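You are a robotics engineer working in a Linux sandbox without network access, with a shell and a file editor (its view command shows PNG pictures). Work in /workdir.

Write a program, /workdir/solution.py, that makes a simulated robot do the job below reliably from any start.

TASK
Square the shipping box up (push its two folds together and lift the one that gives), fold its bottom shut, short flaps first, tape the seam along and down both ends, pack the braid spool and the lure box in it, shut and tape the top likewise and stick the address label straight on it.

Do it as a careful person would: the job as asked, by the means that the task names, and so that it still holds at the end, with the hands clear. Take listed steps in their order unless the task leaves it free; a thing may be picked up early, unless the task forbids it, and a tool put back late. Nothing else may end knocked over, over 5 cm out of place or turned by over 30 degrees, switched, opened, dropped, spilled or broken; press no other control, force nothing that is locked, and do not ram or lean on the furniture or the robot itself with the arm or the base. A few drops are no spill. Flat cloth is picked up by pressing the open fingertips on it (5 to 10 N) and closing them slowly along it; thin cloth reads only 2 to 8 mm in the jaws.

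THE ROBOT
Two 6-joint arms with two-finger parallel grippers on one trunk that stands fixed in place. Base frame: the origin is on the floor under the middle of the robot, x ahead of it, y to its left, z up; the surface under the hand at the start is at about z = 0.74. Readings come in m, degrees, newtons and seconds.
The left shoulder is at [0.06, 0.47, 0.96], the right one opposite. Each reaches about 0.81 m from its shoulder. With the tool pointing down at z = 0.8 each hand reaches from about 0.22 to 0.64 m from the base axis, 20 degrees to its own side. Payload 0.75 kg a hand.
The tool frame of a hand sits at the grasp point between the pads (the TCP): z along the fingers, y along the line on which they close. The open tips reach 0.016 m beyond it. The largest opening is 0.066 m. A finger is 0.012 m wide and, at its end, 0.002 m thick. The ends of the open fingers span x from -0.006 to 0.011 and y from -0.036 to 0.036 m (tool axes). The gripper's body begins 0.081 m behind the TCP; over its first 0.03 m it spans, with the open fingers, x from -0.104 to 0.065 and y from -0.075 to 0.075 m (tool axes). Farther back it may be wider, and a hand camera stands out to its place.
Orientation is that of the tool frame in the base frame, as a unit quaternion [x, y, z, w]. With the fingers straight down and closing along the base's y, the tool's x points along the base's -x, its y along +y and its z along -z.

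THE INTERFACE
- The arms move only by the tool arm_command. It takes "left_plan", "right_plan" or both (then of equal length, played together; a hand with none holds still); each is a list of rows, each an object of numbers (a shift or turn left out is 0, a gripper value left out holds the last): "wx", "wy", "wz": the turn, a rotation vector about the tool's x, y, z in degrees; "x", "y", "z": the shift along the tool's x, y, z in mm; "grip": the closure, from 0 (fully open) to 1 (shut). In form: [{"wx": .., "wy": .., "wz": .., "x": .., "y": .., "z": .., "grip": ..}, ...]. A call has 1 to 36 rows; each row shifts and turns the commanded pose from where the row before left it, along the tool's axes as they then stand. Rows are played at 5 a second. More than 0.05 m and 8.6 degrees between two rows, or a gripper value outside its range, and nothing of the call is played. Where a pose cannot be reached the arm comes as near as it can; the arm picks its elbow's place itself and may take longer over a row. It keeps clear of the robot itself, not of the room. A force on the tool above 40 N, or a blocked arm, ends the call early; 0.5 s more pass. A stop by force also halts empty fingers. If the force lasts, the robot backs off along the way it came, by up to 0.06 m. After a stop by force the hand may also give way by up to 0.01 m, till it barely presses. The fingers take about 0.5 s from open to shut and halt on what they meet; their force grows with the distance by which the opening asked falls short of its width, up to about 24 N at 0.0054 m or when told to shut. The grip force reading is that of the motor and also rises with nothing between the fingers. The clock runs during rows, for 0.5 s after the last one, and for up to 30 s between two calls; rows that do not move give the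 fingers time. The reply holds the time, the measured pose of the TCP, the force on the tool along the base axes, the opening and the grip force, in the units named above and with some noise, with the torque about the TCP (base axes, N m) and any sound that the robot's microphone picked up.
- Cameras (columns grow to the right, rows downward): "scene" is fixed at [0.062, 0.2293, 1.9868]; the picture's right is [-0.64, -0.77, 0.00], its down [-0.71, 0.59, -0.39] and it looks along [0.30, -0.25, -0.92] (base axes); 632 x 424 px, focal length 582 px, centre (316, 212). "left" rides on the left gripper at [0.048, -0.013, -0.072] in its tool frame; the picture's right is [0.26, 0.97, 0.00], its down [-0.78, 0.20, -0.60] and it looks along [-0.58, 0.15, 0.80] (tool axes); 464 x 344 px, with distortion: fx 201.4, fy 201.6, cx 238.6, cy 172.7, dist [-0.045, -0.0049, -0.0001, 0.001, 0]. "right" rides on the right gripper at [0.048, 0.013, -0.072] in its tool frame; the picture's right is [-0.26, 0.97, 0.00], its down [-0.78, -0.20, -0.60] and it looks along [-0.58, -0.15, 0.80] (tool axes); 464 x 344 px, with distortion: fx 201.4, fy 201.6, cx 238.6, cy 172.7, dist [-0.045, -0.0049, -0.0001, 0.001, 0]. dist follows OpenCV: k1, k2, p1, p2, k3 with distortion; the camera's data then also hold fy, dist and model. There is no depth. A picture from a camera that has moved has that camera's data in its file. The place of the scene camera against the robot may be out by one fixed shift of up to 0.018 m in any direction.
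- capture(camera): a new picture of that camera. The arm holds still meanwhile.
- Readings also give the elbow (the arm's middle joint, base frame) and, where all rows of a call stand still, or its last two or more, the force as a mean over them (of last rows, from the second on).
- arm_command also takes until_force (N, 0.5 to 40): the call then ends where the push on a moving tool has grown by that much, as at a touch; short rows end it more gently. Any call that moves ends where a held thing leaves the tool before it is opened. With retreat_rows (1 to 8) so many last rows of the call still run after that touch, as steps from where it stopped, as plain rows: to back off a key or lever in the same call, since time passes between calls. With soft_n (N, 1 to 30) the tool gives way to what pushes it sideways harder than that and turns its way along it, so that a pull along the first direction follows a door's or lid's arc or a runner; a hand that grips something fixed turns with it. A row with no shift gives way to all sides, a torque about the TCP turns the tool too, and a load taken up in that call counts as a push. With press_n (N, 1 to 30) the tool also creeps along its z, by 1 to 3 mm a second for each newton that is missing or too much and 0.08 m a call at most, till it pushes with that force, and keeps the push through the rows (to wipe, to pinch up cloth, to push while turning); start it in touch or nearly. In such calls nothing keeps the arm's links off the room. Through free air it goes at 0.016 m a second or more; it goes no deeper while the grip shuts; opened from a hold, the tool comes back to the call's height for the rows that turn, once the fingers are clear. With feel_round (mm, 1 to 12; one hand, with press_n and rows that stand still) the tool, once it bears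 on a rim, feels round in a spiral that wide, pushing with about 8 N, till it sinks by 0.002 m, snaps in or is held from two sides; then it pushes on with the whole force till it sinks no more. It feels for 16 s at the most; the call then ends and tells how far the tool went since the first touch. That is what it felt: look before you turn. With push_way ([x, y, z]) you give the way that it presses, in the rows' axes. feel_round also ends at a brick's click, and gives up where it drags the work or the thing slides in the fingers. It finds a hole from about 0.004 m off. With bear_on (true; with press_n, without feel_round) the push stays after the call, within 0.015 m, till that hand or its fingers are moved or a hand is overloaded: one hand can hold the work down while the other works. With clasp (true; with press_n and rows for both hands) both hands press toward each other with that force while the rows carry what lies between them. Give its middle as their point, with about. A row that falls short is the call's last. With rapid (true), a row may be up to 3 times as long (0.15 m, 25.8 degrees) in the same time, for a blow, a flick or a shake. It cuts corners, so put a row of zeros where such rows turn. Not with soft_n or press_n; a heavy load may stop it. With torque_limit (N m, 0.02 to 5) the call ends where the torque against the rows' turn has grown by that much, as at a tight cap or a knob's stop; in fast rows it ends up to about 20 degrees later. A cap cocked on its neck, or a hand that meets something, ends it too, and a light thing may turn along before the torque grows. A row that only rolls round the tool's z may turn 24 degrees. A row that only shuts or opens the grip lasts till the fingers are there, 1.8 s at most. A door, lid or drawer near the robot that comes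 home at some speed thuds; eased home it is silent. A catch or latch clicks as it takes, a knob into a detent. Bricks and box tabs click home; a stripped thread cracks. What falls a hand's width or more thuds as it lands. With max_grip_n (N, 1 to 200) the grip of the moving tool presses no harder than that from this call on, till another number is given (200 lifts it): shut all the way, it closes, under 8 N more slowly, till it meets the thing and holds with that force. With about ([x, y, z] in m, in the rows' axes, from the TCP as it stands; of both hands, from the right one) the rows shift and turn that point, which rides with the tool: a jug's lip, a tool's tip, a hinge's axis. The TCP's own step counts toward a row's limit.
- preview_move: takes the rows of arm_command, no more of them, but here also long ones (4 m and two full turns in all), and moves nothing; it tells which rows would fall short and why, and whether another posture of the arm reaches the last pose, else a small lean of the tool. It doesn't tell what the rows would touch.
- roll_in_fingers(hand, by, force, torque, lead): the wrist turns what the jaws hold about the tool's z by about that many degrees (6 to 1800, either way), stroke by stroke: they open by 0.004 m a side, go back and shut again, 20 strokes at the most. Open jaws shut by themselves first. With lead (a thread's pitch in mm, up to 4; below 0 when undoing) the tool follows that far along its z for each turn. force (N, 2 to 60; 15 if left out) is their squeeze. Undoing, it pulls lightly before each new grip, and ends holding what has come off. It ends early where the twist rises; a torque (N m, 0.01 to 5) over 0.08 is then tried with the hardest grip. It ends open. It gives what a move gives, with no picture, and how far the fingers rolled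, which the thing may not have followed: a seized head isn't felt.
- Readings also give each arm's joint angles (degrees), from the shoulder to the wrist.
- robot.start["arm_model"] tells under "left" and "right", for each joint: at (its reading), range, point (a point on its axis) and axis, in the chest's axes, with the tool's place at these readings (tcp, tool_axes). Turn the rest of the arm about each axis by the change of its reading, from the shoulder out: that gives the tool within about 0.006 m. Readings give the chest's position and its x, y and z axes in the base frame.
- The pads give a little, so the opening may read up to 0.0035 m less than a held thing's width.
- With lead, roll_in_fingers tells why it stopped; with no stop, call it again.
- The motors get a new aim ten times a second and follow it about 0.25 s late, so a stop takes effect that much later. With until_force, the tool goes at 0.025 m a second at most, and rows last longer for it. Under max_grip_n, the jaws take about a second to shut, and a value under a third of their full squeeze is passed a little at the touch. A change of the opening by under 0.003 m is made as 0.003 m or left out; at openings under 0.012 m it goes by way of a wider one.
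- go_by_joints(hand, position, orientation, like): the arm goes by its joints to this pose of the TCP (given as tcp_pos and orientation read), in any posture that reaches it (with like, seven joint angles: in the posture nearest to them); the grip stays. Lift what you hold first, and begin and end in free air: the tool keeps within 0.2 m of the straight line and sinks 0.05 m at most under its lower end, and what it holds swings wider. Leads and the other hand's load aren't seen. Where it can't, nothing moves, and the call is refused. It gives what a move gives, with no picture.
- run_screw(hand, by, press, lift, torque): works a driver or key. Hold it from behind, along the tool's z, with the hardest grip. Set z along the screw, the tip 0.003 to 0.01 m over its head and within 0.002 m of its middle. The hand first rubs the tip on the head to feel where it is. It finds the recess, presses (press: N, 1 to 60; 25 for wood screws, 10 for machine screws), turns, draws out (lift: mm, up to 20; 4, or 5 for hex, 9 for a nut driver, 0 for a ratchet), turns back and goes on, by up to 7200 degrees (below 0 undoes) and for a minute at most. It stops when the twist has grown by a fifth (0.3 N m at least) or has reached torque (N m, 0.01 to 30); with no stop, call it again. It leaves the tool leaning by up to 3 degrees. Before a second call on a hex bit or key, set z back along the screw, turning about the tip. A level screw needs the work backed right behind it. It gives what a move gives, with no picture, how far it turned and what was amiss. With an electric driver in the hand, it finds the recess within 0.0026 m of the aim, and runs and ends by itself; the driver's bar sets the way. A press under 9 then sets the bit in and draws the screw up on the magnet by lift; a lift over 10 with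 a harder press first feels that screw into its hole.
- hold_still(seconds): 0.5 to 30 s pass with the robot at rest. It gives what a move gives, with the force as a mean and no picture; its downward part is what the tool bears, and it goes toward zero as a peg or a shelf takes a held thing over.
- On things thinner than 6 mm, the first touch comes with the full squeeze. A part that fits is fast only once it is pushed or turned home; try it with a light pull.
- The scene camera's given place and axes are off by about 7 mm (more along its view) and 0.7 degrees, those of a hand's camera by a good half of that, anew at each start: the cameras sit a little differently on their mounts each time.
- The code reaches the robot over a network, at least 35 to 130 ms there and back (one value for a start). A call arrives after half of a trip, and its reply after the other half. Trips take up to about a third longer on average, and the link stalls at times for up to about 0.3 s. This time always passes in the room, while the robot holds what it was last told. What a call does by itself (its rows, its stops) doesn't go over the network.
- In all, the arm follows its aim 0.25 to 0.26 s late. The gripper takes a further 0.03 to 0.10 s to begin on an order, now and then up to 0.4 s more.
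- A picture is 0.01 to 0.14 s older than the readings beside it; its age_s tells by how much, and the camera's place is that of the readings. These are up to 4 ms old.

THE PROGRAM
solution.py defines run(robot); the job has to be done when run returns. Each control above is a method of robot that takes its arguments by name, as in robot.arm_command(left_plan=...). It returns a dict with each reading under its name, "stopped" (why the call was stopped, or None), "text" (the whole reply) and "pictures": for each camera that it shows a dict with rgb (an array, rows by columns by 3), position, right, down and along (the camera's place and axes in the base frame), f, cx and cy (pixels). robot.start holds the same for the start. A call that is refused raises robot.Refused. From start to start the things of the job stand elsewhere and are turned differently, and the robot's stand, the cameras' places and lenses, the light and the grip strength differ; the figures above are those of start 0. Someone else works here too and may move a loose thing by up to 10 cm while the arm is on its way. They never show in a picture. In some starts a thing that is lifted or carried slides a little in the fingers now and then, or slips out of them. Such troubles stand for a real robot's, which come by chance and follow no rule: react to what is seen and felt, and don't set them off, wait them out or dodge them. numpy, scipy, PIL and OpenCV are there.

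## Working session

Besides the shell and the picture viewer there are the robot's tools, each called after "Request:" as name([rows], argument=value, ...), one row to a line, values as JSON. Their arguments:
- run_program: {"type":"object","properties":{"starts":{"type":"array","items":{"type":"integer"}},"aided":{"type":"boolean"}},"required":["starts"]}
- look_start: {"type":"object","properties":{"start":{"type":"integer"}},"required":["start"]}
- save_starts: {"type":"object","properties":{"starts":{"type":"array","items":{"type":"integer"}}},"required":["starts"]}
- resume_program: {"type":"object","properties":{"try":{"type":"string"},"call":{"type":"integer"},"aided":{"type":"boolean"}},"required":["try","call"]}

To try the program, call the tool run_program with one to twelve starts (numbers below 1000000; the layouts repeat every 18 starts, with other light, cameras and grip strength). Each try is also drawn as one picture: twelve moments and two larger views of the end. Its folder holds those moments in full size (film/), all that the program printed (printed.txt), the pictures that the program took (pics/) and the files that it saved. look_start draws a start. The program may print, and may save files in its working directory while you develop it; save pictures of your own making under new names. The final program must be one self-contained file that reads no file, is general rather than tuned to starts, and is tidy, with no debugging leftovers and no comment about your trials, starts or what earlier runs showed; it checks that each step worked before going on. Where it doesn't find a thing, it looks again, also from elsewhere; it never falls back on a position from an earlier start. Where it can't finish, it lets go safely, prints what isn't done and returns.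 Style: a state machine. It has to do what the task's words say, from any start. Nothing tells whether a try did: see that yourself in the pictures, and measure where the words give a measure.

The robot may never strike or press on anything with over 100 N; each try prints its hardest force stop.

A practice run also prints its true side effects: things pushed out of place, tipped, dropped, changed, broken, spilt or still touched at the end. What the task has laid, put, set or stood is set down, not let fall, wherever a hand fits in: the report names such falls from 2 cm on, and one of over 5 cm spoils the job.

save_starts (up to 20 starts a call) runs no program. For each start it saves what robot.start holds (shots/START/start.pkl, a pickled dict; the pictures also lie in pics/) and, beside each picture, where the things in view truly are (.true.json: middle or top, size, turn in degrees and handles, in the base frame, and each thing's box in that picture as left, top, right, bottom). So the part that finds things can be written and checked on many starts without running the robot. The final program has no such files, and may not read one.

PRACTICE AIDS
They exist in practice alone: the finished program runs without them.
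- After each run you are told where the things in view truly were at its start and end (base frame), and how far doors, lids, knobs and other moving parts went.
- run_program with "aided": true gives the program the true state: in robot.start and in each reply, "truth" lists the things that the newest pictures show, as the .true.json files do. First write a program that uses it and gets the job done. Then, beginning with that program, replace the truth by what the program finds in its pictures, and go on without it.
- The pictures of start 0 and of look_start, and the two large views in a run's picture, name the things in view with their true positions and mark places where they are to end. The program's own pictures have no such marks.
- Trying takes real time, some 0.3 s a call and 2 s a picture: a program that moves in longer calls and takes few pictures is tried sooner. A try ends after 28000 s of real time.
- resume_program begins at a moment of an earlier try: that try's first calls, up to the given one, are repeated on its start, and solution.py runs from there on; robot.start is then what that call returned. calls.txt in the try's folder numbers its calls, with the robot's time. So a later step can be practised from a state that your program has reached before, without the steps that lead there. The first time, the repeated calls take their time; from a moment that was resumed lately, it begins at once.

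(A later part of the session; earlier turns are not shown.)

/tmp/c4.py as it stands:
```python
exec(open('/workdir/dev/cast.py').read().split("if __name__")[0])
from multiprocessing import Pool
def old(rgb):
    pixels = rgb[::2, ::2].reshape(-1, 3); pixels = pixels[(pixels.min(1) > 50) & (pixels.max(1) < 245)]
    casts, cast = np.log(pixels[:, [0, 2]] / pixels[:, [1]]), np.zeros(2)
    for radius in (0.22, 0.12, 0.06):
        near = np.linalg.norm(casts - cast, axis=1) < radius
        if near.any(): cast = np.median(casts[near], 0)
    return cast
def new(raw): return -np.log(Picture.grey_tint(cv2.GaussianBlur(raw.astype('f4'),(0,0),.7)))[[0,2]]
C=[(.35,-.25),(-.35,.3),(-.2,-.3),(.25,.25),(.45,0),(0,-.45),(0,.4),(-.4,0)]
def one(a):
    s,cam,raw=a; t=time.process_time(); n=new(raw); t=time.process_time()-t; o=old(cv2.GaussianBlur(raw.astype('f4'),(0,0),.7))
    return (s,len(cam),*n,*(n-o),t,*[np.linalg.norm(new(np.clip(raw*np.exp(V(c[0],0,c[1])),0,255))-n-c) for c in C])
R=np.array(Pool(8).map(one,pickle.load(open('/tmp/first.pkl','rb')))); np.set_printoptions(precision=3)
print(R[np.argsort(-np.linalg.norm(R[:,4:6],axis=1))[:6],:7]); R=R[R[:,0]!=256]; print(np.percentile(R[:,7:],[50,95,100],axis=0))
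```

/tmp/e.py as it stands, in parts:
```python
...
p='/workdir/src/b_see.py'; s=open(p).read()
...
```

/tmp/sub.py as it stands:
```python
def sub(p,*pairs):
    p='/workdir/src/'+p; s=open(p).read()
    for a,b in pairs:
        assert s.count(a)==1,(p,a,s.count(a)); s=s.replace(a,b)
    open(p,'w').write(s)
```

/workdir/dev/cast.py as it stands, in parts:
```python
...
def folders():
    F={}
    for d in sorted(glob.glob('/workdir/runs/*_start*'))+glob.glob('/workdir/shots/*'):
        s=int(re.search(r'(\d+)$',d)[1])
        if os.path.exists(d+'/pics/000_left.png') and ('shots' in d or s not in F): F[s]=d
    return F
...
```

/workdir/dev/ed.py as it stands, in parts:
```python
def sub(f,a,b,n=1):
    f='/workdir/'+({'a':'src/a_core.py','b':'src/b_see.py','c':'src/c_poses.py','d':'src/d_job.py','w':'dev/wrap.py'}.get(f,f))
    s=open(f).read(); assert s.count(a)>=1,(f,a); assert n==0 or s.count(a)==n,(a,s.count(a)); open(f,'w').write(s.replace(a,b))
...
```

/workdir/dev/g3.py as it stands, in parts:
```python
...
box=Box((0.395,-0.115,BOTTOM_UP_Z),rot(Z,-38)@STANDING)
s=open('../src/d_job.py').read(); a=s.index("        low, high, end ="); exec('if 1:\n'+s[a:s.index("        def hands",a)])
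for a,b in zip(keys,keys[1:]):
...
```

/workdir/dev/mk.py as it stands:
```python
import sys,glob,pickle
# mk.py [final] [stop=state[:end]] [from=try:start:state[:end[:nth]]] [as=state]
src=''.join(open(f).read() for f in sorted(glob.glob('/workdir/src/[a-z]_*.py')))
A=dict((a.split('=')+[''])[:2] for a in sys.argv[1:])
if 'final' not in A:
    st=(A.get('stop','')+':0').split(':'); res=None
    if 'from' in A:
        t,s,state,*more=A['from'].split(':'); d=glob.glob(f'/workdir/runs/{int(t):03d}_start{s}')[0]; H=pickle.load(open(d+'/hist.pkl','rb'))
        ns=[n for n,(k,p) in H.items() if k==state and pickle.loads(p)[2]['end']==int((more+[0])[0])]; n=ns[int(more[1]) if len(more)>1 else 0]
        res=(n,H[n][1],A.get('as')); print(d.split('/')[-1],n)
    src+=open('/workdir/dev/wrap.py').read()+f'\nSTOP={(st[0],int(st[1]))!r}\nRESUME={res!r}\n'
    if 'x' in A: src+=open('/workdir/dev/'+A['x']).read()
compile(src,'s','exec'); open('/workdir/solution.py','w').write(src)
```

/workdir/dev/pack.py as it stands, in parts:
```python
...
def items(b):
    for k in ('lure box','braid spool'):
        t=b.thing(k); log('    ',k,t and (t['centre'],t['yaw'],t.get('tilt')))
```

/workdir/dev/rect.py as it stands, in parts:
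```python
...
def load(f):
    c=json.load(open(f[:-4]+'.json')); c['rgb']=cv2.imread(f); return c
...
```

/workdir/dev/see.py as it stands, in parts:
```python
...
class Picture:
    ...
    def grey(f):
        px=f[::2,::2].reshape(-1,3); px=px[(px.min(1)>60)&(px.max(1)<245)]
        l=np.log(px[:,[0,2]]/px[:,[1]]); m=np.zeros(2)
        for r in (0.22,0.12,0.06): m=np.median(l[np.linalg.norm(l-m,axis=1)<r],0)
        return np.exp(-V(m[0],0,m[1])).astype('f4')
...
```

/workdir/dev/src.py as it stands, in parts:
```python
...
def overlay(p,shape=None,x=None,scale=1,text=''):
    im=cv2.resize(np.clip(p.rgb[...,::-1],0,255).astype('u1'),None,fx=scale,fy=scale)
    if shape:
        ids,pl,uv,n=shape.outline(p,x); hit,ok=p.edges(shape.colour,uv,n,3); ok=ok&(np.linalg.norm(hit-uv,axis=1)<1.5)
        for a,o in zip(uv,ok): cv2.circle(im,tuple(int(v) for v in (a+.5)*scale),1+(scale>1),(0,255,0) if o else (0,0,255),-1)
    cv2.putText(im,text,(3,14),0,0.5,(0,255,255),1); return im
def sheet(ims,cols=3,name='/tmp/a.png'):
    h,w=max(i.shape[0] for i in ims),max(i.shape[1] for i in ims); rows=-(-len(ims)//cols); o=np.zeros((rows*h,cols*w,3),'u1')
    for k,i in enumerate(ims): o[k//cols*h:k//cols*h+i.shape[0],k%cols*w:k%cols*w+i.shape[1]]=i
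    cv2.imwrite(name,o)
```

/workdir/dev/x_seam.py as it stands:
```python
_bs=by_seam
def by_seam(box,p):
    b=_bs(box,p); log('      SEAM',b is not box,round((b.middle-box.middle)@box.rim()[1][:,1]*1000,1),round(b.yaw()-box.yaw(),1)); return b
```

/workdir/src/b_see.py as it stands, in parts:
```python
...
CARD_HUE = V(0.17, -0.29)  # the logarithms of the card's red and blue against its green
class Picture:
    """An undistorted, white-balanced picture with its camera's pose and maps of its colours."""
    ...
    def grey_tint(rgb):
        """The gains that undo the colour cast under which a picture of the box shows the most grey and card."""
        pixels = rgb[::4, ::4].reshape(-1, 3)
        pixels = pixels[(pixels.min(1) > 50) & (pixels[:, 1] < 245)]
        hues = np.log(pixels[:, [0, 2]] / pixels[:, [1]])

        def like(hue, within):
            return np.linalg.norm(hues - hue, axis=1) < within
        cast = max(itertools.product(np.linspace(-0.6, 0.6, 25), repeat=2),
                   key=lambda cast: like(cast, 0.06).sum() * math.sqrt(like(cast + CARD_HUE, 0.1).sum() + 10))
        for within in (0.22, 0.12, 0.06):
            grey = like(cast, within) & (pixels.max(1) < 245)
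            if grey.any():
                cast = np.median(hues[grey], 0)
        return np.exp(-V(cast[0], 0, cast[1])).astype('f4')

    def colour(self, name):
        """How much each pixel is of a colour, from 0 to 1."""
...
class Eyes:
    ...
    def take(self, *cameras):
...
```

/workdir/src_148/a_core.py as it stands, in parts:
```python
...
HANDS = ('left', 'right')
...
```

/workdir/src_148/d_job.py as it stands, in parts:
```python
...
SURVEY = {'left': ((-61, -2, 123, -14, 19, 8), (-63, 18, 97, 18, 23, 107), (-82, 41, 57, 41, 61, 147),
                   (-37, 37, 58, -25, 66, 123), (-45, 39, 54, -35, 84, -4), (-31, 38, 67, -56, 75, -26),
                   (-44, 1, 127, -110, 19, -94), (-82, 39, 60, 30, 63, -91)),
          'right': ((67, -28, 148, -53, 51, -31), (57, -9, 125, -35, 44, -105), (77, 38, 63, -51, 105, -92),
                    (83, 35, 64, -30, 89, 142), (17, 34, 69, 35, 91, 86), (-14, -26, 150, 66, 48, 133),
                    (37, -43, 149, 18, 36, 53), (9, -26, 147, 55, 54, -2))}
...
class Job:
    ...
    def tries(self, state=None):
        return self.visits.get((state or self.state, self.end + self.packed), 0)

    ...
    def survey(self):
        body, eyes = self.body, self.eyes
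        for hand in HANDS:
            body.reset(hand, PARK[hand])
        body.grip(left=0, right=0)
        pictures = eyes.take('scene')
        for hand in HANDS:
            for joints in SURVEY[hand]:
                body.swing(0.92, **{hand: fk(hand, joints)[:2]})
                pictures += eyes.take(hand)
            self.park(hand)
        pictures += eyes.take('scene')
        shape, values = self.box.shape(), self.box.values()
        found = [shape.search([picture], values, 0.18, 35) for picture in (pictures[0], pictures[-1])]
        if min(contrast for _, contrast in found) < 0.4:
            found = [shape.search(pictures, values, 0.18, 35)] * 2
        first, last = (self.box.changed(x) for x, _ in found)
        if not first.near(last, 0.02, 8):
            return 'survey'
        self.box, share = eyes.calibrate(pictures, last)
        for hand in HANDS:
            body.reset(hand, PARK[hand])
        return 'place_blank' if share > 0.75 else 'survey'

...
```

```bash
cd /workdir && cat > /tmp/e4.py <<'EOF'
exec(open('/tmp/sub.py').read())
sub('b_see.py',
("""        pixels = pixels[(pixels.min(1) > 50) & (pixels[:, 1] < 245)]
""","""        pixels = pixels[(pixels.min(1) > 50) & (pixels.max(1) < 245)]
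"""),
("""            grey = like(cast, within) & (pixels.max(1) < 245)
            if grey.any():
                cast = np.median(hues[grey], 0)
""","""            if like(cast, within).any():
                cast = np.median(hues[like(cast, within)], 0)
"""))
EOF
python3 /tmp/e4.py; python3 /tmp/c4.py; cat > /tmp/c5.py <<'EOF'
exec(open('/workdir/dev/cast.py').read().split("if __name__")[0])
from multiprocessing import Pool
def one(a):
    s,d=a; R=[]
    for k,cam in enumerate(('scene','left','right')):
        raw=np.array(Image.open(f'{d}/pics/000_{cam}.png').convert('RGB')).astype('f4'); rgb=cv2.GaussianBlur(raw,(0,0),.7)
        t=Picture.grey_tint(rgb); c=-np.log(t)[[0,2]]; b=(rgb*t+1).reshape(-1,3); h=np.log(b[:,[0,2]]/b[:,[1]]); card=b[(np.linalg.norm(h-CARD_HUE,axis=1)<.12)&(b[:,1]>60)]
        g=raw.mean(2); noise=np.median(abs(g-cv2.GaussianBlur(g,(0,0),1.5)))
        a=cv2.GaussianBlur(g,(0,0),.6); b=cv2.GaussianBlur(g,(0,0),2); G=lambda i:np.hypot(*np.gradient(i)); top=G(b)>np.percentile(G(b),99.5)
        m=np.median(card,0) if len(card) else np.ones(3)
        R.append((s,k,*c,m[1],(m[0]-m[2])/(m[0]+m[2]+14),noise,np.median((G(a)/(G(b)+1e-6))[top]),(raw.max(2)>252).mean(),g.mean()))
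    return R
R=np.array(sum(Pool(8).map(one,sorted(folders().items())),[])); np.set_printoptions(precision=2); np.save('/tmp/cast.npy',R)
print(len(R)//3); print(R[np.argsort(-np.linalg.norm(R[:,2:4],axis=1))[:10]])
for c,name in ((4,'cardG'),(5,'warm'),(6,'noise'),(7,'sharp'),(8,'clipped'),(9,'mean')):
    for k in range(3):
        B=R[R[:,1]==k]; o=np.argsort(B[:,c]); print(name,k,[(int(B[i,0]),round(float(B[i,c]),2)) for i in [*o[:2],o[len(o)//2],*o[-2:]]])
EOF
python3 /tmp/c5.py
```

```text
[[256.      4.      0.315  -0.201   0.036  -0.038   0.038]
 [ 95.      5.     -0.029   0.046  -0.      0.002   0.042]
 [ 71.      4.     -0.021   0.021   0.     -0.002   0.043]
 [ 85.      5.      0.004   0.001   0.     -0.001   0.088]
 [203.      5.     -0.004  -0.039  -0.      0.001   0.042]
 [203.      5.     -0.002   0.002   0.     -0.001   0.081]]
[[0.008 0.008 0.001 0.006 0.013 0.001 0.013 0.002]
 [0.035 0.036 0.016 0.028 0.052 0.021 0.044 0.02 ]
 [0.068 0.071 0.036 0.063 0.103 0.038 0.103 0.038]]
228
[[ 256.      1.      0.15   -0.29  172.88    0.25    0.7     1.69    0.15  119.24]
 [1002.      2.      0.04   -0.19  146.94    0.21    0.88    1.78    0.    106.7 ]
 [ 255.      0.     -0.15    0.12  149.35    0.23    1.01    2.49    0.04  110.15]
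 [1076.      0.      0.03   -0.15  140.99    0.22    1.6     2.11    0.    102.18]
 [1057.      0.     -0.13    0.08  143.34    0.23    1.58    2.35    0.03  113.6 ]
 [1076.      1.      0.09   -0.12  162.83    0.2     1.08    1.88    0.04  110.76]
 [   8.      2.     -0.13    0.05  149.99    0.21    1.63    1.83    0.01  113.58]
 [1005.      0.     -0.08    0.11  219.54    0.24    0.8     2.09    0.14  166.72]
 [1080.      2.      0.07   -0.12  149.07    0.19    0.88    1.72    0.    107.22]
 [1062.      0.      0.06   -0.12  126.51    0.23    0.82    2.33    0.     92.57]]
cardG 0 [(1096, 103.53), (1023, 109.73), (26, 146.31), (73, 183.96), (1005, 219.54)]
cardG 1 [(9, 121.94), (238, 122.6), (1068, 157.81), (1077, 209.06), (216, 214.38)]
cardG 2 [(216, 101.11), (78, 112.07), (1022, 152.58), (1073, 198.05), (1017, 206.74)]
warm 0 [(1030, 0.19), (88, 0.2), (1042, 0.22), (78, 0.24), (1098, 0.24)]
warm 1 [(216, 0.16), (1003, 0.17), (1061, 0.21), (1045, 0.24), (256, 0.25)]
warm 2 [(1005, 0.18), (1040, 0.18), (240, 0.21), (1036, 0.23), (78, 0.23)]
noise 0 [(6, 0.69), (1096, 0.73), (49, 1.19), (1018, 2.12), (0, 2.16)]
noise 1 [(9, 0.58), (1015, 0.6), (234, 1.0), (1055, 1.88), (88, 1.89)]
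noise 2 [(250, 0.7), (1015, 0.7), (1001, 1.17), (237, 1.99), (1042, 2.0)]
sharp 0 [(1063, 1.99), (1083, 2.01), (84, 2.31), (250, 2.64), (1097, 2.65)]
sharp 1 [(1099, 1.61), (1045, 1.61), (89, 1.89), (206, 2.15), (216, 2.15)]
sharp 2 [(1041, 1.55), (207, 1.55), (1071, 1.86), (74, 2.2), (26, 2.23)]
clipped 0 [(14, 0.0), (218, 0.0), (228, 0.01), (79, 0.1), (1005, 0.14)]
clipped 1 [(1, 0.0), (3, 0.0), (13, 0.01), (256, 0.15), (216, 0.22)]
clipped 2 [(0, 0.0), (3, 0.0), (215, 0.0), (1059, 0.15), (1017, 0.2)]
mean 0 [(1096, 80.17), (218, 89.41), (223, 112.26), (73, 146.89), (1005, 166.72)]
mean 1 [(9, 81.29), (222, 81.77), (1017, 104.8), (1077, 138.25), (216, 146.05)]
mean 2 [(216, 75.42), (1079, 88.43), (1094, 113.96), (1070, 142.82), (1017, 151.96)]
```

```bash
cd /workdir && cat > /tmp/e5.py <<'EOF'
exec(open('/tmp/sub.py').read())
sub('d_job.py',
("""        pictures = eyes.take('scene')
        for hand in HANDS:
            for joints in SURVEY[hand]:
""","""        eyes.tints.clear()
        pictures = eyes.take('scene')
        for hand in HANDS:
            for joints in SURVEY[hand][::1 if self.tries() % 2 else -1]:
"""),
("return 'place_blank' if share > 0.75 else 'survey'","return 'place_blank' if share > (0.75 if self.tries() < 4 else 0.65) else 'survey'"))
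EOF
python3 /tmp/e5.py; cat > /tmp/c6.py <<'EOF'
exec(open('/workdir/dev/cast.py').read().split("if __name__")[0])
ims=[]
for s,cam in ((1005,'scene'),(1096,'scene'),(1017,'right'),(1077,'left')):
    d=f'/workdir/shots/{s}/pics/000_{cam}'; data=json.load(open(d+'.json')); data['rgb']=np.array(Image.open(d+'.png').convert('RGB')); p=Picture(cam,data)
    ims+=[cv2.resize(i,(400,280)) for i in (overlay(p),cv2.cvtColor((p.colour('card')*255).astype('u1'),cv2.COLOR_GRAY2BGR),cv2.cvtColor((p.colour('white')*255).astype('u1'),cv2.COLOR_GRAY2BGR))]
sheet(ims[::3]+ims[1::3]+ims[2::3],4)
EOF
python3 /tmp/c6.py; grep -n "'white'" src/*.py
```

```text
src/b_see.py:54:                'white': lambda: np.minimum(np.minimum(b, r) / 200, 1.15 - warm / 0.18),
src/b_see.py:310:SPOOL = Thing(('white', [disc(0.04 * Z, 0.022)], (0,)))
src/b_see.py:311:LABEL = Thing(('white', [slab(-0.057, 0.057, -0.038, 0.038, -0.0001, 0.0001)], ()))
```

View /tmp/a.png

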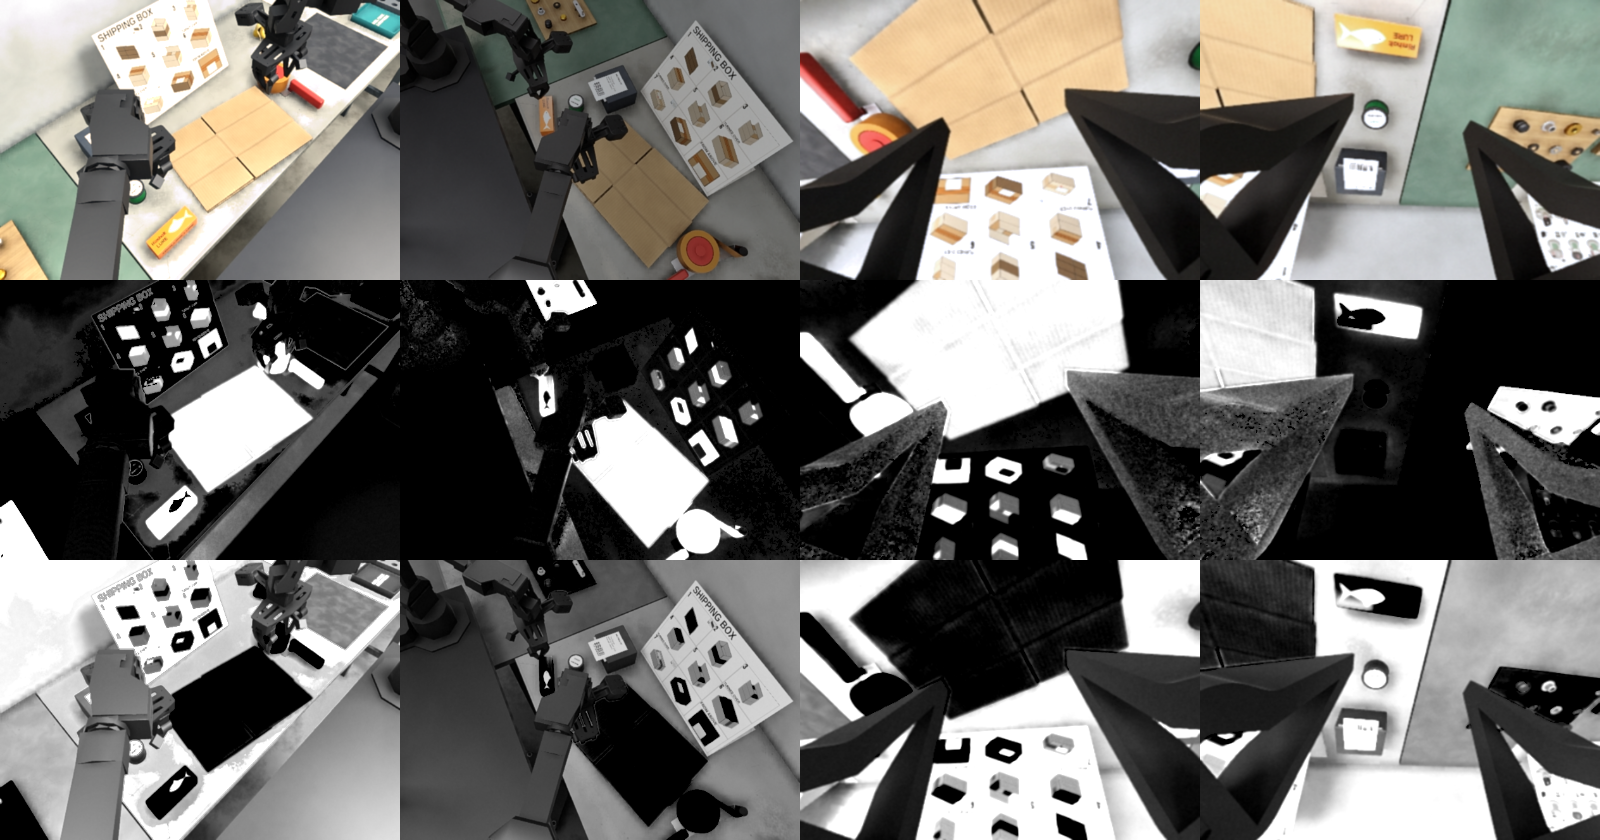

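```bash
cd /workdir && python3 dev/mk.py x=x_seam.py && echo built
```

```text
built
```

Request:
run_program(starts=[256,1005,1017,1096,1002,1076,1077,1059,1041,1099], aided=true)

```text
start 256: the program ran to its end; ended at 1226 s after 639 calls; force stops 0; side effects: none; picture: runs/154_start256/film.png
truly, at the start (base frame, m): braid spool middle [0.41, 0.085, 0.76], turned -173.0 degrees; shipping box inside top [0.405, -0.09, 0.828], turned -90.0 degrees; lure box middle [0.389, 0.234, 0.757], turned -20.0 degrees; address label middle [0.57, 0.14, 0.815], turned -90.0 degrees; shipping box front bottom flap middle [0.356, -0.09, 0.742], turned to 0.0 degrees (shut 90.0, open 0.0); shipping box back bottom flap middle [0.356, -0.26, 0.752], turned to 0.0 degrees (shut 90.0, open 0.0); shipping box left bottom flap middle [0.36, -0.055, 0.749], turned to 0.0 degrees (shut 90.0, open 0.0); shipping box left wall middle [0.45, -0.055, 0.749], turned to 2.0 degrees (shut 90.0, open 0.0); shipping box back wall middle [0.45, -0.26, 0.752], turned to 178.0 degrees (shut 90.0, open 0.0); shipping box front top flap middle [0.544, -0.09, 0.742], turned to 0.0 degrees (shut 90.0, open 0.0); shipping box left top flap middle [0.54, -0.055, 0.749], turned to 0.0 degrees (shut 90.0, open 0.0); shipping box back top flap middle [0.544, -0.26, 0.752], turned to 0.0 degrees (shut 90.0, open 0.0); label feeder middle [0.596, 0.14, 0.777], turned -90.0 degrees; red tape gun middle [0.464, -0.491, 0.769], turned 10.0 degrees
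truly, at the end (base frame, m): shipping box middle [0.445, -0.027, 0.792], turned -33.0 degrees; address label middle [0.424, -0.067, 0.845], turned -124.0 degrees; black crank grip middle [0.48, 0.485, 0.766], turned -90.0 degrees; red tape gun middle [0.477, -0.517, 0.769], turned 0.0 degrees; flanged drag sleeve middle [0.48, 0.57, 0.759], turned -90.0 degrees; gold cap nut middle [0.55, 0.5, 0.757], turned -90.0 degrees; black drag washer middle [0.55, 0.57, 0.759], turned -90.0 degrees; parts board middle [0.555, 0.585, 0.751], turned -90.0 degrees; crank arm middle [0.623, 0.51, 0.772], turned 180.0 degrees; shipping box back wall middle [0.355, -0.176, 0.792], turned to 92.0 degrees (shut 90.0, open 0.0)
truly, parts that move: shipping box front bottom flap turns from 90 (shut) to 0 (open) degrees: 0 at the start, -11.4 to 90.3 on the way, 90 at the end; shipping box back bottom flap turns from 90 (shut) to 0 (open) degrees: 0 at the start, -12.7 to 90.3 on the way, 90 at the end; shipping box left bottom flap turns from 90 (shut) to 0 (open) degrees: 0 at the start, 0 to 143.7 on the way, 89.7 at the end; shipping box left wall turns from 90 (shut) to 0 (open) degrees: 2 at the start, 2 to 135 on the way, 88 at the end; shipping box back wall turns from 90 (shut) to 0 (open) degrees: 178 at the start, 45 to 178 on the way, 92 at the end; shipping box front top flap turns from 90 (shut) to 0 (open) degrees: 0 at the start, 0 to 90.3 on the way, 90.3 at the end; shipping box left top flap turns from 90 (shut) to 0 (open) degrees: 0 at the start, -1.4 to 143.4 on the way, 90 at the end; shipping box back top flap turns from 90 (shut) to 0 (open) degrees: 0 at the start, -1.5 to 90.3 on the way, 90.2 at the end
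The box is packed, taped and labelled.

start 1005: the program ran to its end; ended at 1083 s after 559 calls; force stops 0; side effects: none; picture: runs/154_start1005/film.png
truly, at the start (base frame, m): shipping box middle [0.433, -0.047, 0.742], turned -99.0 degrees; braid spool middle [0.493, 0.196, 0.76], turned 94.0 degrees; shipping box inside top [0.389, -0.039, 0.828], turned -99.0 degrees; lure box middle [0.34, 0.194, 0.757], turned -90.0 degrees; address label middle [0.643, 0.171, 0.815], turned -92.0 degrees; shipping box back bottom flap middle [0.313, -0.199, 0.752], turned to 0.0 degrees (shut 90.0, open 0.0); shipping box back wall middle [0.406, -0.214, 0.752], turned to 178.0 degrees (shut 90.0, open 0.0); shipping box front bottom flap middle [0.34, -0.032, 0.742], turned to 0.0 degrees (shut 90.0, open 0.0); shipping box left bottom flap middle [0.349, 0.002, 0.749], turned to 0.0 degrees (shut 90.0, open 0.0); shipping box left wall middle [0.438, -0.012, 0.749], turned to 2.0 degrees (shut 90.0, open 0.0); shipping box back top flap middle [0.498, -0.229, 0.752], turned to 0.0 degrees (shut 90.0, open 0.0); shipping box front top flap middle [0.525, -0.062, 0.742], turned to 0.0 degrees (shut 90.0, open 0.0); shipping box left top flap middle [0.527, -0.026, 0.749], turned to 0.0 degrees (shut 90.0, open 0.0); black crank grip middle [0.48, 0.535, 0.766], turned -90.0 degrees; label feeder middle [0.669, 0.17, 0.777], turned -92.0 degrees; red tape gun middle [0.455, -0.421, 0.769], turned -5.0 degrees
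truly, at the end (base frame, m): shipping box middle [0.438, -0.03, 0.792], turned -33.0 degrees; address label middle [0.417, -0.071, 0.845], turned -123.0 degrees; black crank grip middle [0.48, 0.535, 0.766], turned -90.0 degrees; red tape gun middle [0.458, -0.424, 0.769], turned -6.0 degrees; gold cap nut middle [0.55, 0.55, 0.757], turned -90.0 degrees; black drag washer middle [0.55, 0.62, 0.759], turned -90.0 degrees
truly, parts that move: shipping box back bottom flap turns from 90 (shut) to 0 (open) degrees: 0 at the start, -11.8 to 90.3 on the way, 90 at the end; shipping box back wall turns from 90 (shut) to 0 (open) degrees: 178 at the start, 45 to 178 on the way, 91.9 at the end; shipping box front bottom flap turns from 90 (shut) to 0 (open) degrees: 0 at the start, -11.1 to 90.3 on the way, 90 at the end; shipping box left bottom flap turns from 90 (shut) to 0 (open) degrees: 0 at the start, 0 to 144.4 on the way, 89.7 at the end; shipping box left wall turns from 90 (shut) to 0 (open) degrees: 2 at the start, 2 to 135 on the way, 88.1 at the end; shipping box back top flap turns from 90 (shut) to 0 (open) degrees: 0 at the start, -1.7 to 90.3 on the way, 90.1 at the end; shipping box front top flap turns from 90 (shut) to 0 (open) degrees: 0 at the start, -0.4 to 90.3 on the way, 90.3 at the end; shipping box left top flap turns from 90 (shut) to 0 (open) degrees: 0 at the start, -1.5 to 143.2 on the way, 90 at the end
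The box is packed, taped and labelled.

start 1017: the program ran to its end; ended at 1236 s after 673 calls; force stops 0; side effects: none; picture: runs/154_start1017/film.png
truly, at the start (base frame, m): shipping box middle [0.342, -0.052, 0.742], turned -74.0 degrees; braid spool middle [0.404, 0.209, 0.76], turned 34.0 degrees; shipping box inside top [0.299, -0.065, 0.828], turned -74.0 degrees; lure box middle [0.3, 0.275, 0.757], turned 68.0 degrees; address label middle [0.563, 0.175, 0.815], turned -92.0 degrees; shipping box left wall middle [0.332, -0.019, 0.749], turned to 2.0 degrees (shut 90.0, open 0.0); shipping box left bottom flap middle [0.246, -0.044, 0.749], turned to 0.0 degrees (shut 90.0, open 0.0); shipping box front bottom flap middle [0.252, -0.078, 0.742], turned to 0.0 degrees (shut 90.0, open 0.0); shipping box left top flap middle [0.418, 0.006, 0.749], turned to 0.0 degrees (shut 90.0, open 0.0); shipping box front top flap middle [0.432, -0.026, 0.742], turned to 0.0 degrees (shut 90.0, open 0.0); shipping box back wall middle [0.389, -0.216, 0.752], turned to 178.0 degrees (shut 90.0, open 0.0); shipping box back bottom flap middle [0.299, -0.242, 0.752], turned to 0.0 degrees (shut 90.0, open 0.0); shipping box back top flap middle [0.479, -0.19, 0.752], turned to 0.0 degrees (shut 90.0, open 0.0); label feeder middle [0.589, 0.174, 0.777], turned -92.0 degrees; red tape gun middle [0.417, -0.408, 0.769], turned 4.0 degrees; leaflet middle [0.719, -0.178, 0.873], turned -94.0 degrees
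truly, at the end (base frame, m): shipping box middle [0.448, -0.024, 0.792], turned -35.0 degrees; address label middle [0.426, -0.063, 0.845], turned -124.0 degrees; black crank grip middle [0.43, 0.535, 0.766], turned -90.0 degrees; red tape gun middle [0.422, -0.414, 0.769], turned -5.0 degrees; gold cap nut middle [0.5, 0.55, 0.757], turned -90.0 degrees; flanged drag sleeve middle [0.43, 0.62, 0.759], turned -90.0 degrees; black drag washer middle [0.5, 0.62, 0.759], turned -90.0 degrees; crank arm middle [0.573, 0.56, 0.772], turned 180.0 degrees; parts board middle [0.505, 0.635, 0.751], turned -90.0 degrees
truly, parts that move: shipping box left wall turns from 90 (shut) to 0 (open) degrees: 2 at the start, 2 to 135 on the way, 87.8 at the end; shipping box left bottom flap turns from 90 (shut) to 0 (open) degrees: 0 at the start, 0 to 144.6 on the way, 89.7 at the end; shipping box front bottom flap turns from 90 (shut) to 0 (open) degrees: 0 at the start, -11.5 to 90.3 on the way, 90 at the end; shipping box left top flap turns from 90 (shut) to 0 (open) degrees: 0 at the start, -1.2 to 143.8 on the way, 90 at the end; shipping box front top flap turns from 90 (shut) to 0 (open) degrees: 0 at the start, -0.1 to 90.3 on the way, 90.2 at the end; shipping box back wall turns from 90 (shut) to 0 (open) degrees: 178 at the start, 45 to 178 on the way, 92.2 at the end; shipping box back bottom flap turns from 90 (shut) to 0 (open) degrees: 0 at the start, -12.2 to 90.3 on the way, 90 at the end; shipping box back top flap turns from 90 (shut) to 0 (open) degrees: 0 at the start, -1.6 to 90.3 on the way, 90.1 at the end
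The box is packed, taped and labelled.

start 1096: the program ran to its end; ended at 1212 s after 615 calls; force stops 0; side effects: none; picture: runs/154_start1096/film.png
truly, at the start (base frame, m): shipping box middle [0.463, -0.073, 0.742], turned -73.0 degrees; braid spool middle [0.438, 0.17, 0.76], turned 127.0 degrees; shipping box inside top [0.42, -0.086, 0.828], turned -73.0 degrees; lure box middle [0.329, 0.174, 0.757], turned -110.0 degrees; address label middle [0.553, 0.155, 0.815], turned -93.0 degrees; shipping box left bottom flap middle [0.367, -0.066, 0.749], turned to 0.0 degrees (shut 90.0, open 0.0); shipping box front bottom flap middle [0.373, -0.101, 0.742], turned to 0.0 degrees (shut 90.0, open 0.0); shipping box left wall middle [0.453, -0.04, 0.749], turned to 2.0 degrees (shut 90.0, open 0.0); shipping box back bottom flap middle [0.423, -0.263, 0.752], turned to 0.0 degrees (shut 90.0, open 0.0); shipping box back wall middle [0.513, -0.236, 0.752], turned to 178.0 degrees (shut 90.0, open 0.0); shipping box left top flap middle [0.539, -0.014, 0.749], turned to 0.0 degrees (shut 90.0, open 0.0); shipping box front top flap middle [0.553, -0.046, 0.742], turned to 0.0 degrees (shut 90.0, open 0.0); label feeder middle [0.579, 0.153, 0.777], turned -93.0 degrees; shipping box back top flap middle [0.602, -0.208, 0.752], turned to 0.0 degrees (shut 90.0, open 0.0); red tape gun middle [0.524, -0.422, 0.769], turned 3.0 degrees
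truly, at the end (base frame, m): shipping box middle [0.445, -0.023, 0.792], turned -36.0 degrees; address label middle [0.42, -0.065, 0.845], turned -125.0 degrees; black crank grip middle [0.48, 0.535, 0.766], turned -90.0 degrees; flanged drag sleeve middle [0.48, 0.62, 0.759], turned -90.0 degrees; red tape gun middle [0.52, -0.421, 0.769], turned 14.0 degrees; gold cap nut middle [0.55, 0.55, 0.757], turned -90.0 degrees; black drag washer middle [0.55, 0.62, 0.759], turned -90.0 degrees
truly, parts that move: shipping box left bottom flap turns from 90 (shut) to 0 (open) degrees: 0 at the start, 0 to 144.1 on the way, 89.7 at the end; shipping box front bottom flap turns from 90 (shut) to 0 (open) degrees: 0 at the start, -11.7 to 90.3 on the way, 90 at the end; shipping box left wall turns from 90 (shut) to 0 (open) degrees: 2 at the start, 2 to 135 on the way, 88 at the end; shipping box back bottom flap turns from 90 (shut) to 0 (open) degrees: 0 at the start, -12.8 to 90.3 on the way, 90 at the end; shipping box back wall turns from 90 (shut) to 0 (open) degrees: 178 at the start, 45 to 178 on the way, 92 at the end; shipping box left top flap turns from 90 (shut) to 0 (open) degrees: 0 at the start, -1.5 to 143.4 on the way, 90 at the end; shipping box front top flap turns from 90 (shut) to 0 (open) degrees: 0 at the start, -1.6 to 90.3 on the way, 90.3 at the end; shipping box back top flap turns from 90 (shut) to 0 (open) degrees: 0 at the start, -1.6 to 90.3 on the way, 90.2 at the end
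The box is packed, taped and labelled.

start 1002: the program ran to its end; ended at 1125 s after 571 calls; force stops 0; side effects: none; picture: runs/154_start1002/film.png
truly, at the start (base frame, m): braid spool middle [0.388, 0.063, 0.76], turned -5.0 degrees; shipping box inside top [0.357, -0.131, 0.828], turned -77.0 degrees; lure box middle [0.528, 0.182, 0.757], turned -97.0 degrees; address label middle [0.654, 0.146, 0.815], turned -72.0 degrees; shipping box left wall middle [0.392, -0.087, 0.749], turned to 2.0 degrees (shut 90.0, open 0.0); shipping box left bottom flap middle [0.305, -0.108, 0.749], turned to 0.0 degrees (shut 90.0, open 0.0); shipping box front bottom flap middle [0.309, -0.143, 0.742], turned to 0.0 degrees (shut 90.0, open 0.0); shipping box left top flap middle [0.48, -0.066, 0.749], turned to 0.0 degrees (shut 90.0, open 0.0); shipping box front top flap middle [0.492, -0.099, 0.742], turned to 0.0 degrees (shut 90.0, open 0.0); shipping box back wall middle [0.44, -0.286, 0.752], turned to 178.0 degrees (shut 90.0, open 0.0); shipping box back bottom flap middle [0.349, -0.308, 0.752], turned to 0.0 degrees (shut 90.0, open 0.0); shipping box back top flap middle [0.531, -0.265, 0.752], turned to 0.0 degrees (shut 90.0, open 0.0); leaflet middle [0.79, -0.16, 0.873], turned -99.0 degrees
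truly, at the end (base frame, m): shipping box middle [0.438, -0.022, 0.792], turned -34.0 degrees; address label middle [0.413, -0.061, 0.845], turned -124.0 degrees; black crank grip middle [0.53, 0.485, 0.766], turned -90.0 degrees; flanged drag sleeve middle [0.53, 0.57, 0.759], turned -90.0 degrees; gold cap nut middle [0.6, 0.5, 0.757], turned -90.0 degrees; black drag washer middle [0.6, 0.57, 0.759], turned -90.0 degrees
truly, parts that move: shipping box left wall turns from 90 (shut) to 0 (open) degrees: 2 at the start, 2 to 135 on the way, 88 at the end; shipping box left bottom flap turns from 90 (shut) to 0 (open) degrees: 0 at the start, 0 to 144.5 on the way, 89.7 at the end; shipping box front bottom flap turns from 90 (shut) to 0 (open) degrees: 0 at the start, -11.3 to 90.3 on the way, 90 at the end; shipping box left top flap turns from 90 (shut) to 0 (open) degrees: 0 at the start, -1.5 to 143.4 on the way, 90 at the end; shipping box front top flap turns from 90 (shut) to 0 (open) degrees: 0 at the start, 0 to 90.3 on the way, 90.3 at the end; shipping box back wall turns from 90 (shut) to 0 (open) degrees: 178 at the start, 45 to 178 on the way, 92 at the end; shipping box back bottom flap turns from 90 (shut) to 0 (open) degrees: 0 at the start, -12.4 to 90.3 on the way, 90 at the end; shipping box back top flap turns from 90 (shut) to 0 (open) degrees: 0 at the start, -0.6 to 90.3 on the way, 90.2 at the end
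The box is packed, taped and labelled.

start 1076: the program ran to its end; ended at 1086 s after 570 calls; force stops 0; side effects: none; picture: runs/154_start1076/film.png
truly, at the start (base frame, m): shipping box middle [0.38, -0.106, 0.742], turned -88.0 degrees; braid spool middle [0.457, 0.135, 0.76], turned -109.0 degrees; shipping box inside top [0.336, -0.108, 0.828], turned -88.0 degrees; lure box middle [0.36, 0.125, 0.757], turned -87.0 degrees; address label middle [0.611, 0.128, 0.815], turned -84.0 degrees; shipping box left wall middle [0.379, -0.071, 0.749], turned to 2.0 degrees (shut 90.0, open 0.0); shipping box left bottom flap middle [0.289, -0.074, 0.749], turned to 0.0 degrees (shut 90.0, open 0.0); shipping box front bottom flap middle [0.286, -0.109, 0.742], turned to 0.0 degrees (shut 90.0, open 0.0); shipping box back bottom flap middle [0.293, -0.279, 0.752], turned to 0.0 degrees (shut 90.0, open 0.0); shipping box back wall middle [0.386, -0.276, 0.752], turned to 178.0 degrees (shut 90.0, open 0.0); shipping box left top flap middle [0.469, -0.067, 0.749], turned to 0.0 degrees (shut 90.0, open 0.0); shipping box front top flap middle [0.474, -0.102, 0.742], turned to 0.0 degrees (shut 90.0, open 0.0); shipping box back top flap middle [0.48, -0.272, 0.752], turned to 0.0 degrees (shut 90.0, open 0.0); label feeder middle [0.637, 0.131, 0.777], turned -84.0 degrees
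truly, at the end (base frame, m): shipping box middle [0.437, -0.022, 0.792], turned -33.0 degrees; address label middle [0.418, -0.063, 0.845], turned -124.0 degrees; black crank grip middle [0.48, 0.485, 0.766], turned -90.0 degrees; red tape gun middle [0.511, -0.542, 0.77], turned -21.0 degrees; gold cap nut middle [0.55, 0.5, 0.757], turned -90.0 degrees; black drag washer middle [0.55, 0.57, 0.759], turned -90.0 degrees; parts board middle [0.555, 0.585, 0.751], turned -90.0 degrees; crank arm middle [0.623, 0.51, 0.772], turned 180.0 degrees
truly, parts that move: shipping box left wall turns from 90 (shut) to 0 (open) degrees: 2 at the start, 2 to 135 on the way, 88.1 at the end; shipping box left bottom flap turns from 90 (shut) to 0 (open) degrees: 0 at the start, 0 to 144.2 on the way, 89.7 at the end; shipping box front bottom flap turns from 90 (shut) to 0 (open) degrees: 0 at the start, -10.4 to 90.3 on the way, 90 at the end; shipping box back bottom flap turns from 90 (shut) to 0 (open) degrees: 0 at the start, -9.8 to 90.3 on the way, 90 at the end; shipping box back wall turns from 90 (shut) to 0 (open) degrees: 178 at the start, 45 to 178 on the way, 91.9 at the end; shipping box left top flap turns from 90 (shut) to 0 (open) degrees: 0 at the start, -1.3 to 143.2 on the way, 90 at the end; shipping box front top flap turns from 90 (shut) to 0 (open) degrees: 0 at the start, -0.2 to 90.3 on the way, 90.3 at the end; shipping box back top flap turns from 90 (shut) to 0 (open) degrees: 0 at the start, -2.2 to 90.3 on the way, 90.2 at the end
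The box is packed, taped and labelled.

start 1077: the program ran to its end; ended at 1078 s after 572 calls; force stops 0; side effects: none; picture: runs/154_start1077/film.png
truly, at the start (base frame, m): braid spool middle [0.493, 0.196, 0.76], turned 94.0 degrees; shipping box inside top [0.389, -0.039, 0.828], turned -99.0 degrees; lure box middle [0.34, 0.194, 0.757], turned -90.0 degrees; address label middle [0.643, 0.171, 0.815], turned -92.0 degrees; shipping box front bottom flap middle [0.34, -0.032, 0.742], turned to 0.0 degrees (shut 90.0, open 0.0); shipping box left bottom flap middle [0.349, 0.002, 0.749], turned to 0.0 degrees (shut 90.0, open 0.0); shipping box back bottom flap middle [0.313, -0.199, 0.752], turned to 0.0 degrees (shut 90.0, open 0.0); shipping box left wall middle [0.438, -0.012, 0.749], turned to 2.0 degrees (shut 90.0, open 0.0); shipping box back wall middle [0.406, -0.214, 0.752], turned to 178.0 degrees (shut 90.0, open 0.0); shipping box left top flap middle [0.527, -0.026, 0.749], turned to 0.0 degrees (shut 90.0, open 0.0); shipping box front top flap middle [0.525, -0.062, 0.742], turned to 0.0 degrees (shut 90.0, open 0.0); shipping box back top flap middle [0.498, -0.229, 0.752], turned to 0.0 degrees (shut 90.0, open 0.0); label feeder middle [0.669, 0.17, 0.777], turned -92.0 degrees; black crank grip middle [0.48, 0.535, 0.766], turned -90.0 degrees
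truly, at the end (base frame, m): shipping box middle [0.441, -0.028, 0.792], turned -35.0 degrees; address label middle [0.415, -0.065, 0.845], turned -126.0 degrees; black crank grip middle [0.48, 0.535, 0.766], turned -90.0 degrees; red tape gun middle [0.459, -0.424, 0.769], turned -6.0 degrees; flanged drag sleeve middle [0.48, 0.62, 0.759], turned -90.0 degrees; gold cap nut middle [0.55, 0.55, 0.757], turned -90.0 degrees; black drag washer middle [0.55, 0.62, 0.759], turned -90.0 degrees
truly, parts that move: shipping box front bottom flap turns from 90 (shut) to 0 (open) degrees: 0 at the start, -10.7 to 90.3 on the way, 90 at the end; shipping box left bottom flap turns from 90 (shut) to 0 (open) degrees: 0 at the start, 0 to 144.1 on the way, 89.7 at the end; shipping box back bottom flap turns from 90 (shut) to 0 (open) degrees: 0 at the start, -11 to 90.3 on the way, 90 at the end; shipping box left wall turns from 90 (shut) to 0 (open) degrees: 2 at the start, 2 to 135 on the way, 88.1 at the end; shipping box back wall turns from 90 (shut) to 0 (open) degrees: 178 at the start, 45 to 178 on the way, 91.9 at the end; shipping box left top flap turns from 90 (shut) to 0 (open) degrees: 0 at the start, -1.2 to 143 on the way, 90 at the end; shipping box front top flap turns from 90 (shut) to 0 (open) degrees: 0 at the start, -0.6 to 90.3 on the way, 90.3 at the end; shipping box back top flap turns from 90 (shut) to 0 (open) degrees: 0 at the start, -1.6 to 90.3 on the way, 90 at the end
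The box is packed, taped and labelled.

start 1059: the program ran to its end; ended at 1116 s after 579 calls; force stops 0; side effects: none; picture: runs/154_start1059/film.png
truly, at the start (base frame, m): shipping box middle [0.433, -0.047, 0.742], turned -99.0 degrees; braid spool middle [0.493, 0.196, 0.76], turned 94.0 degrees; shipping box inside top [0.389, -0.039, 0.828], turned -99.0 degrees; lure box middle [0.34, 0.194, 0.757], turned -90.0 degrees; address label middle [0.643, 0.171, 0.815], turned -92.0 degrees; shipping box front bottom flap middle [0.34, -0.032, 0.742], turned to 0.0 degrees (shut 90.0, open 0.0); shipping box left bottom flap middle [0.349, 0.002, 0.749], turned to 0.0 degrees (shut 90.0, open 0.0); shipping box back bottom flap middle [0.313, -0.199, 0.752], turned to 0.0 degrees (shut 90.0, open 0.0); shipping box left wall middle [0.438, -0.012, 0.749], turned to 2.0 degrees (shut 90.0, open 0.0); label feeder middle [0.669, 0.17, 0.777], turned -92.0 degrees; shipping box back wall middle [0.406, -0.214, 0.752], turned to 178.0 degrees (shut 90.0, open 0.0); black crank grip middle [0.48, 0.535, 0.766], turned -90.0 degrees; gold cap nut middle [0.55, 0.55, 0.757], turned -90.0 degrees; shipping box left top flap middle [0.527, -0.026, 0.749], turned to 0.0 degrees (shut 90.0, open 0.0); shipping box front top flap middle [0.525, -0.062, 0.742], turned to 0.0 degrees (shut 90.0, open 0.0); shipping box back top flap middle [0.498, -0.229, 0.752], turned to 0.0 degrees (shut 90.0, open 0.0)
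truly, at the end (base frame, m): shipping box middle [0.444, -0.022, 0.792], turned -33.0 degrees; address label middle [0.424, -0.06, 0.845], turned -124.0 degrees; black crank grip middle [0.48, 0.535, 0.766], turned -90.0 degrees; red tape gun middle [0.459, -0.425, 0.769], turned -7.0 degrees; gold cap nut middle [0.55, 0.55, 0.757], turned -90.0 degrees; black drag washer middle [0.55, 0.62, 0.759], turned -90.0 degrees; parts board middle [0.555, 0.635, 0.751], turned -90.0 degrees
truly, parts that move: shipping box front bottom flap turns from 90 (shut) to 0 (open) degrees: 0 at the start, -11.2 to 90.3 on the way, 90 at the end; shipping box left bottom flap turns from 90 (shut) to 0 (open) degrees: 0 at the start, 0 to 144.7 on the way, 89.7 at the end; shipping box back bottom flap turns from 90 (shut) to 0 (open) degrees: 0 at the start, -12.1 to 90.3 on the way, 90 at the end; shipping box left wall turns from 90 (shut) to 0 (open) degrees: 2 at the start, 2 to 135 on the way, 88.1 at the end; shipping box back wall turns from 90 (shut) to 0 (open) degrees: 178 at the start, 45 to 178 on the way, 91.9 at the end; shipping box left top flap turns from 90 (shut) to 0 (open) degrees: 0 at the start, -1.6 to 142.9 on the way, 90 at the end; shipping box front top flap turns from 90 (shut) to 0 (open) degrees: 0 at the start, 0 to 90.3 on the way, 90.3 at the end; shipping box back top flap turns from 90 (shut) to 0 (open) degrees: 0 at the start, -1.1 to 90.3 on the way, 90.2 at the end
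The box is packed, taped and labelled.

start 1041: the program ran to its end; ended at 1135 s after 580 calls; force stops 1, the hardest at 41 N; side effects: none; picture: runs/154_start1041/film.png
truly, at the start (base frame, m): shipping box middle [0.433, -0.047, 0.742], turned -99.0 degrees; braid spool middle [0.493, 0.196, 0.76], turned 94.0 degrees; shipping box inside top [0.389, -0.039, 0.828], turned -99.0 degrees; lure box middle [0.34, 0.194, 0.757], turned -90.0 degrees; address label middle [0.643, 0.171, 0.815], turned -92.0 degrees; shipping box back bottom flap middle [0.313, -0.199, 0.752], turned to 0.0 degrees (shut 90.0, open 0.0); shipping box back wall middle [0.406, -0.214, 0.752], turned to 178.0 degrees (shut 90.0, open 0.0); shipping box front bottom flap middle [0.34, -0.032, 0.742], turned to 0.0 degrees (shut 90.0, open 0.0); shipping box left bottom flap middle [0.349, 0.002, 0.749], turned to 0.0 degrees (shut 90.0, open 0.0); shipping box left wall middle [0.438, -0.012, 0.749], turned to 2.0 degrees (shut 90.0, open 0.0); shipping box back top flap middle [0.498, -0.229, 0.752], turned to 0.0 degrees (shut 90.0, open 0.0); shipping box front top flap middle [0.525, -0.062, 0.742], turned to 0.0 degrees (shut 90.0, open 0.0); shipping box left top flap middle [0.527, -0.026, 0.749], turned to 0.0 degrees (shut 90.0, open 0.0); red tape gun middle [0.455, -0.421, 0.769], turned -5.0 degrees; label feeder middle [0.669, 0.17, 0.777], turned -92.0 degrees; black crank grip middle [0.48, 0.535, 0.766], turned -90.0 degrees
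truly, at the end (base frame, m): shipping box middle [0.445, -0.025, 0.792], turned -33.0 degrees; address label middle [0.423, -0.062, 0.845], turned -123.0 degrees; black crank grip middle [0.48, 0.535, 0.766], turned -90.0 degrees; red tape gun middle [0.463, -0.426, 0.769], turned -6.0 degrees; flanged drag sleeve middle [0.48, 0.62, 0.759], turned -90.0 degrees; gold cap nut middle [0.55, 0.55, 0.757], turned -90.0 degrees; black drag washer middle [0.55, 0.62, 0.759], turned -90.0 degrees
truly, parts that move: shipping box back bottom flap turns from 90 (shut) to 0 (open) degrees: 0 at the start, -12.7 to 90.3 on the way, 90 at the end; shipping box back wall turns from 90 (shut) to 0 (open) degrees: 178 at the start, 45 to 178 on the way, 91.9 at the end; shipping box front bottom flap turns from 90 (shut) to 0 (open) degrees: 0 at the start, -11.3 to 90.3 on the way, 90 at the end; shipping box left bottom flap turns from 90 (shut) to 0 (open) degrees: 0 at the start, 0 to 144.5 on the way, 89.7 at the end; shipping box left wall turns from 90 (shut) to 0 (open) degrees: 2 at the start, 2 to 135 on the way, 88.1 at the end; shipping box back top flap turns from 90 (shut) to 0 (open) degrees: 0 at the start, -1.5 to 90.3 on the way, 90.1 at the end; shipping box front top flap turns from 90 (shut) to 0 (open) degrees: 0 at the start, 0 to 90.3 on the way, 90.3 at the end; shipping box left top flap turns from 90 (shut) to 0 (open) degrees: 0 at the start, -1.7 to 142.8 on the way, 90 at the end
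Trouble in pick_item: stopped in row 5 (left hand): the force on the tool passed its limit at 41 N (the readings are from after the stop); the commanded pose is now the measured one
The box is packed, taped and labelled.

start 1099: the program ran to its end; ended at 1097 s after 576 calls; force stops 0; side effects: none; picture: runs/154_start1099/film.png
truly, at the start (base frame, m): shipping box middle [0.384, -0.011, 0.742], turned -107.0 degrees; braid spool middle [0.436, 0.177, 0.76], turned -137.0 degrees; shipping box inside top [0.341, 0.002, 0.828], turned -107.0 degrees; lure box middle [0.342, 0.328, 0.757], turned 112.0 degrees; address label middle [0.551, 0.245, 0.815], turned -115.0 degrees; shipping box left wall middle [0.394, 0.023, 0.749], turned to 2.0 degrees (shut 90.0, open 0.0); label feeder middle [0.575, 0.234, 0.777], turned -115.0 degrees; shipping box front bottom flap middle [0.294, 0.016, 0.742], turned to 0.0 degrees (shut 90.0, open 0.0); shipping box left bottom flap middle [0.307, 0.049, 0.749], turned to 0.0 degrees (shut 90.0, open 0.0); shipping box back wall middle [0.335, -0.174, 0.752], turned to 178.0 degrees (shut 90.0, open 0.0); shipping box front top flap middle [0.474, -0.037, 0.742], turned to 0.0 degrees (shut 90.0, open 0.0); shipping box back bottom flap middle [0.245, -0.147, 0.752], turned to 0.0 degrees (shut 90.0, open 0.0); shipping box left top flap middle [0.48, -0.003, 0.749], turned to 0.0 degrees (shut 90.0, open 0.0); shipping box back top flap middle [0.425, -0.2, 0.752], turned to 0.0 degrees (shut 90.0, open 0.0); black crank grip middle [0.43, 0.585, 0.766], turned -90.0 degrees; gold cap nut middle [0.5, 0.6, 0.757], turned -90.0 degrees
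truly, at the end (base frame, m): address label middle [0.425, -0.056, 0.845], turned -125.0 degrees; black crank grip middle [0.43, 0.585, 0.766], turned -90.0 degrees; red tape gun middle [0.457, -0.402, 0.769], turned 21.0 degrees; gold cap nut middle [0.5, 0.6, 0.757], turned -90.0 degrees; flanged drag sleeve middle [0.43, 0.67, 0.759], turned -90.0 degrees; black drag washer middle [0.5, 0.67, 0.759], turned -90.0 degrees; label feeder middle [0.575, 0.234, 0.777], turned -115.0 degrees; crank arm middle [0.573, 0.61, 0.772], turned -180.0 degrees
truly, parts that move: shipping box left wall turns from 90 (shut) to 0 (open) degrees: 2 at the start, 2 to 135 on the way, 88 at the end; shipping box front bottom flap turns from 90 (shut) to 0 (open) degrees: 0 at the start, -11 to 90.3 on the way, 90 at the end; shipping box left bottom flap turns from 90 (shut) to 0 (open) degrees: 0 at the start, 0 to 143.7 on the way, 89.7 at the end; shipping box back wall turns from 90 (shut) to 0 (open) degrees: 178 at the start, 45 to 178 on the way, 92 at the end; shipping box front top flap turns from 90 (shut) to 0 (open) degrees: 0 at the start, -0.5 to 90.3 on the way, 90.3 at the end; shipping box back bottom flap turns from 90 (shut) to 0 (open) degrees: 0 at the start, -11.4 to 90.3 on the way, 90 at the end; shipping box left top flap turns from 90 (shut) to 0 (open) degrees: 0 at the start, -1.4 to 143.5 on the way, 90 at the end; shipping box back top flap turns from 90 (shut) to 0 (open) degrees: 0 at the start, -1.5 to 90.3 on the way, 90.1 at the end
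The box is packed, taped and labelled.
```

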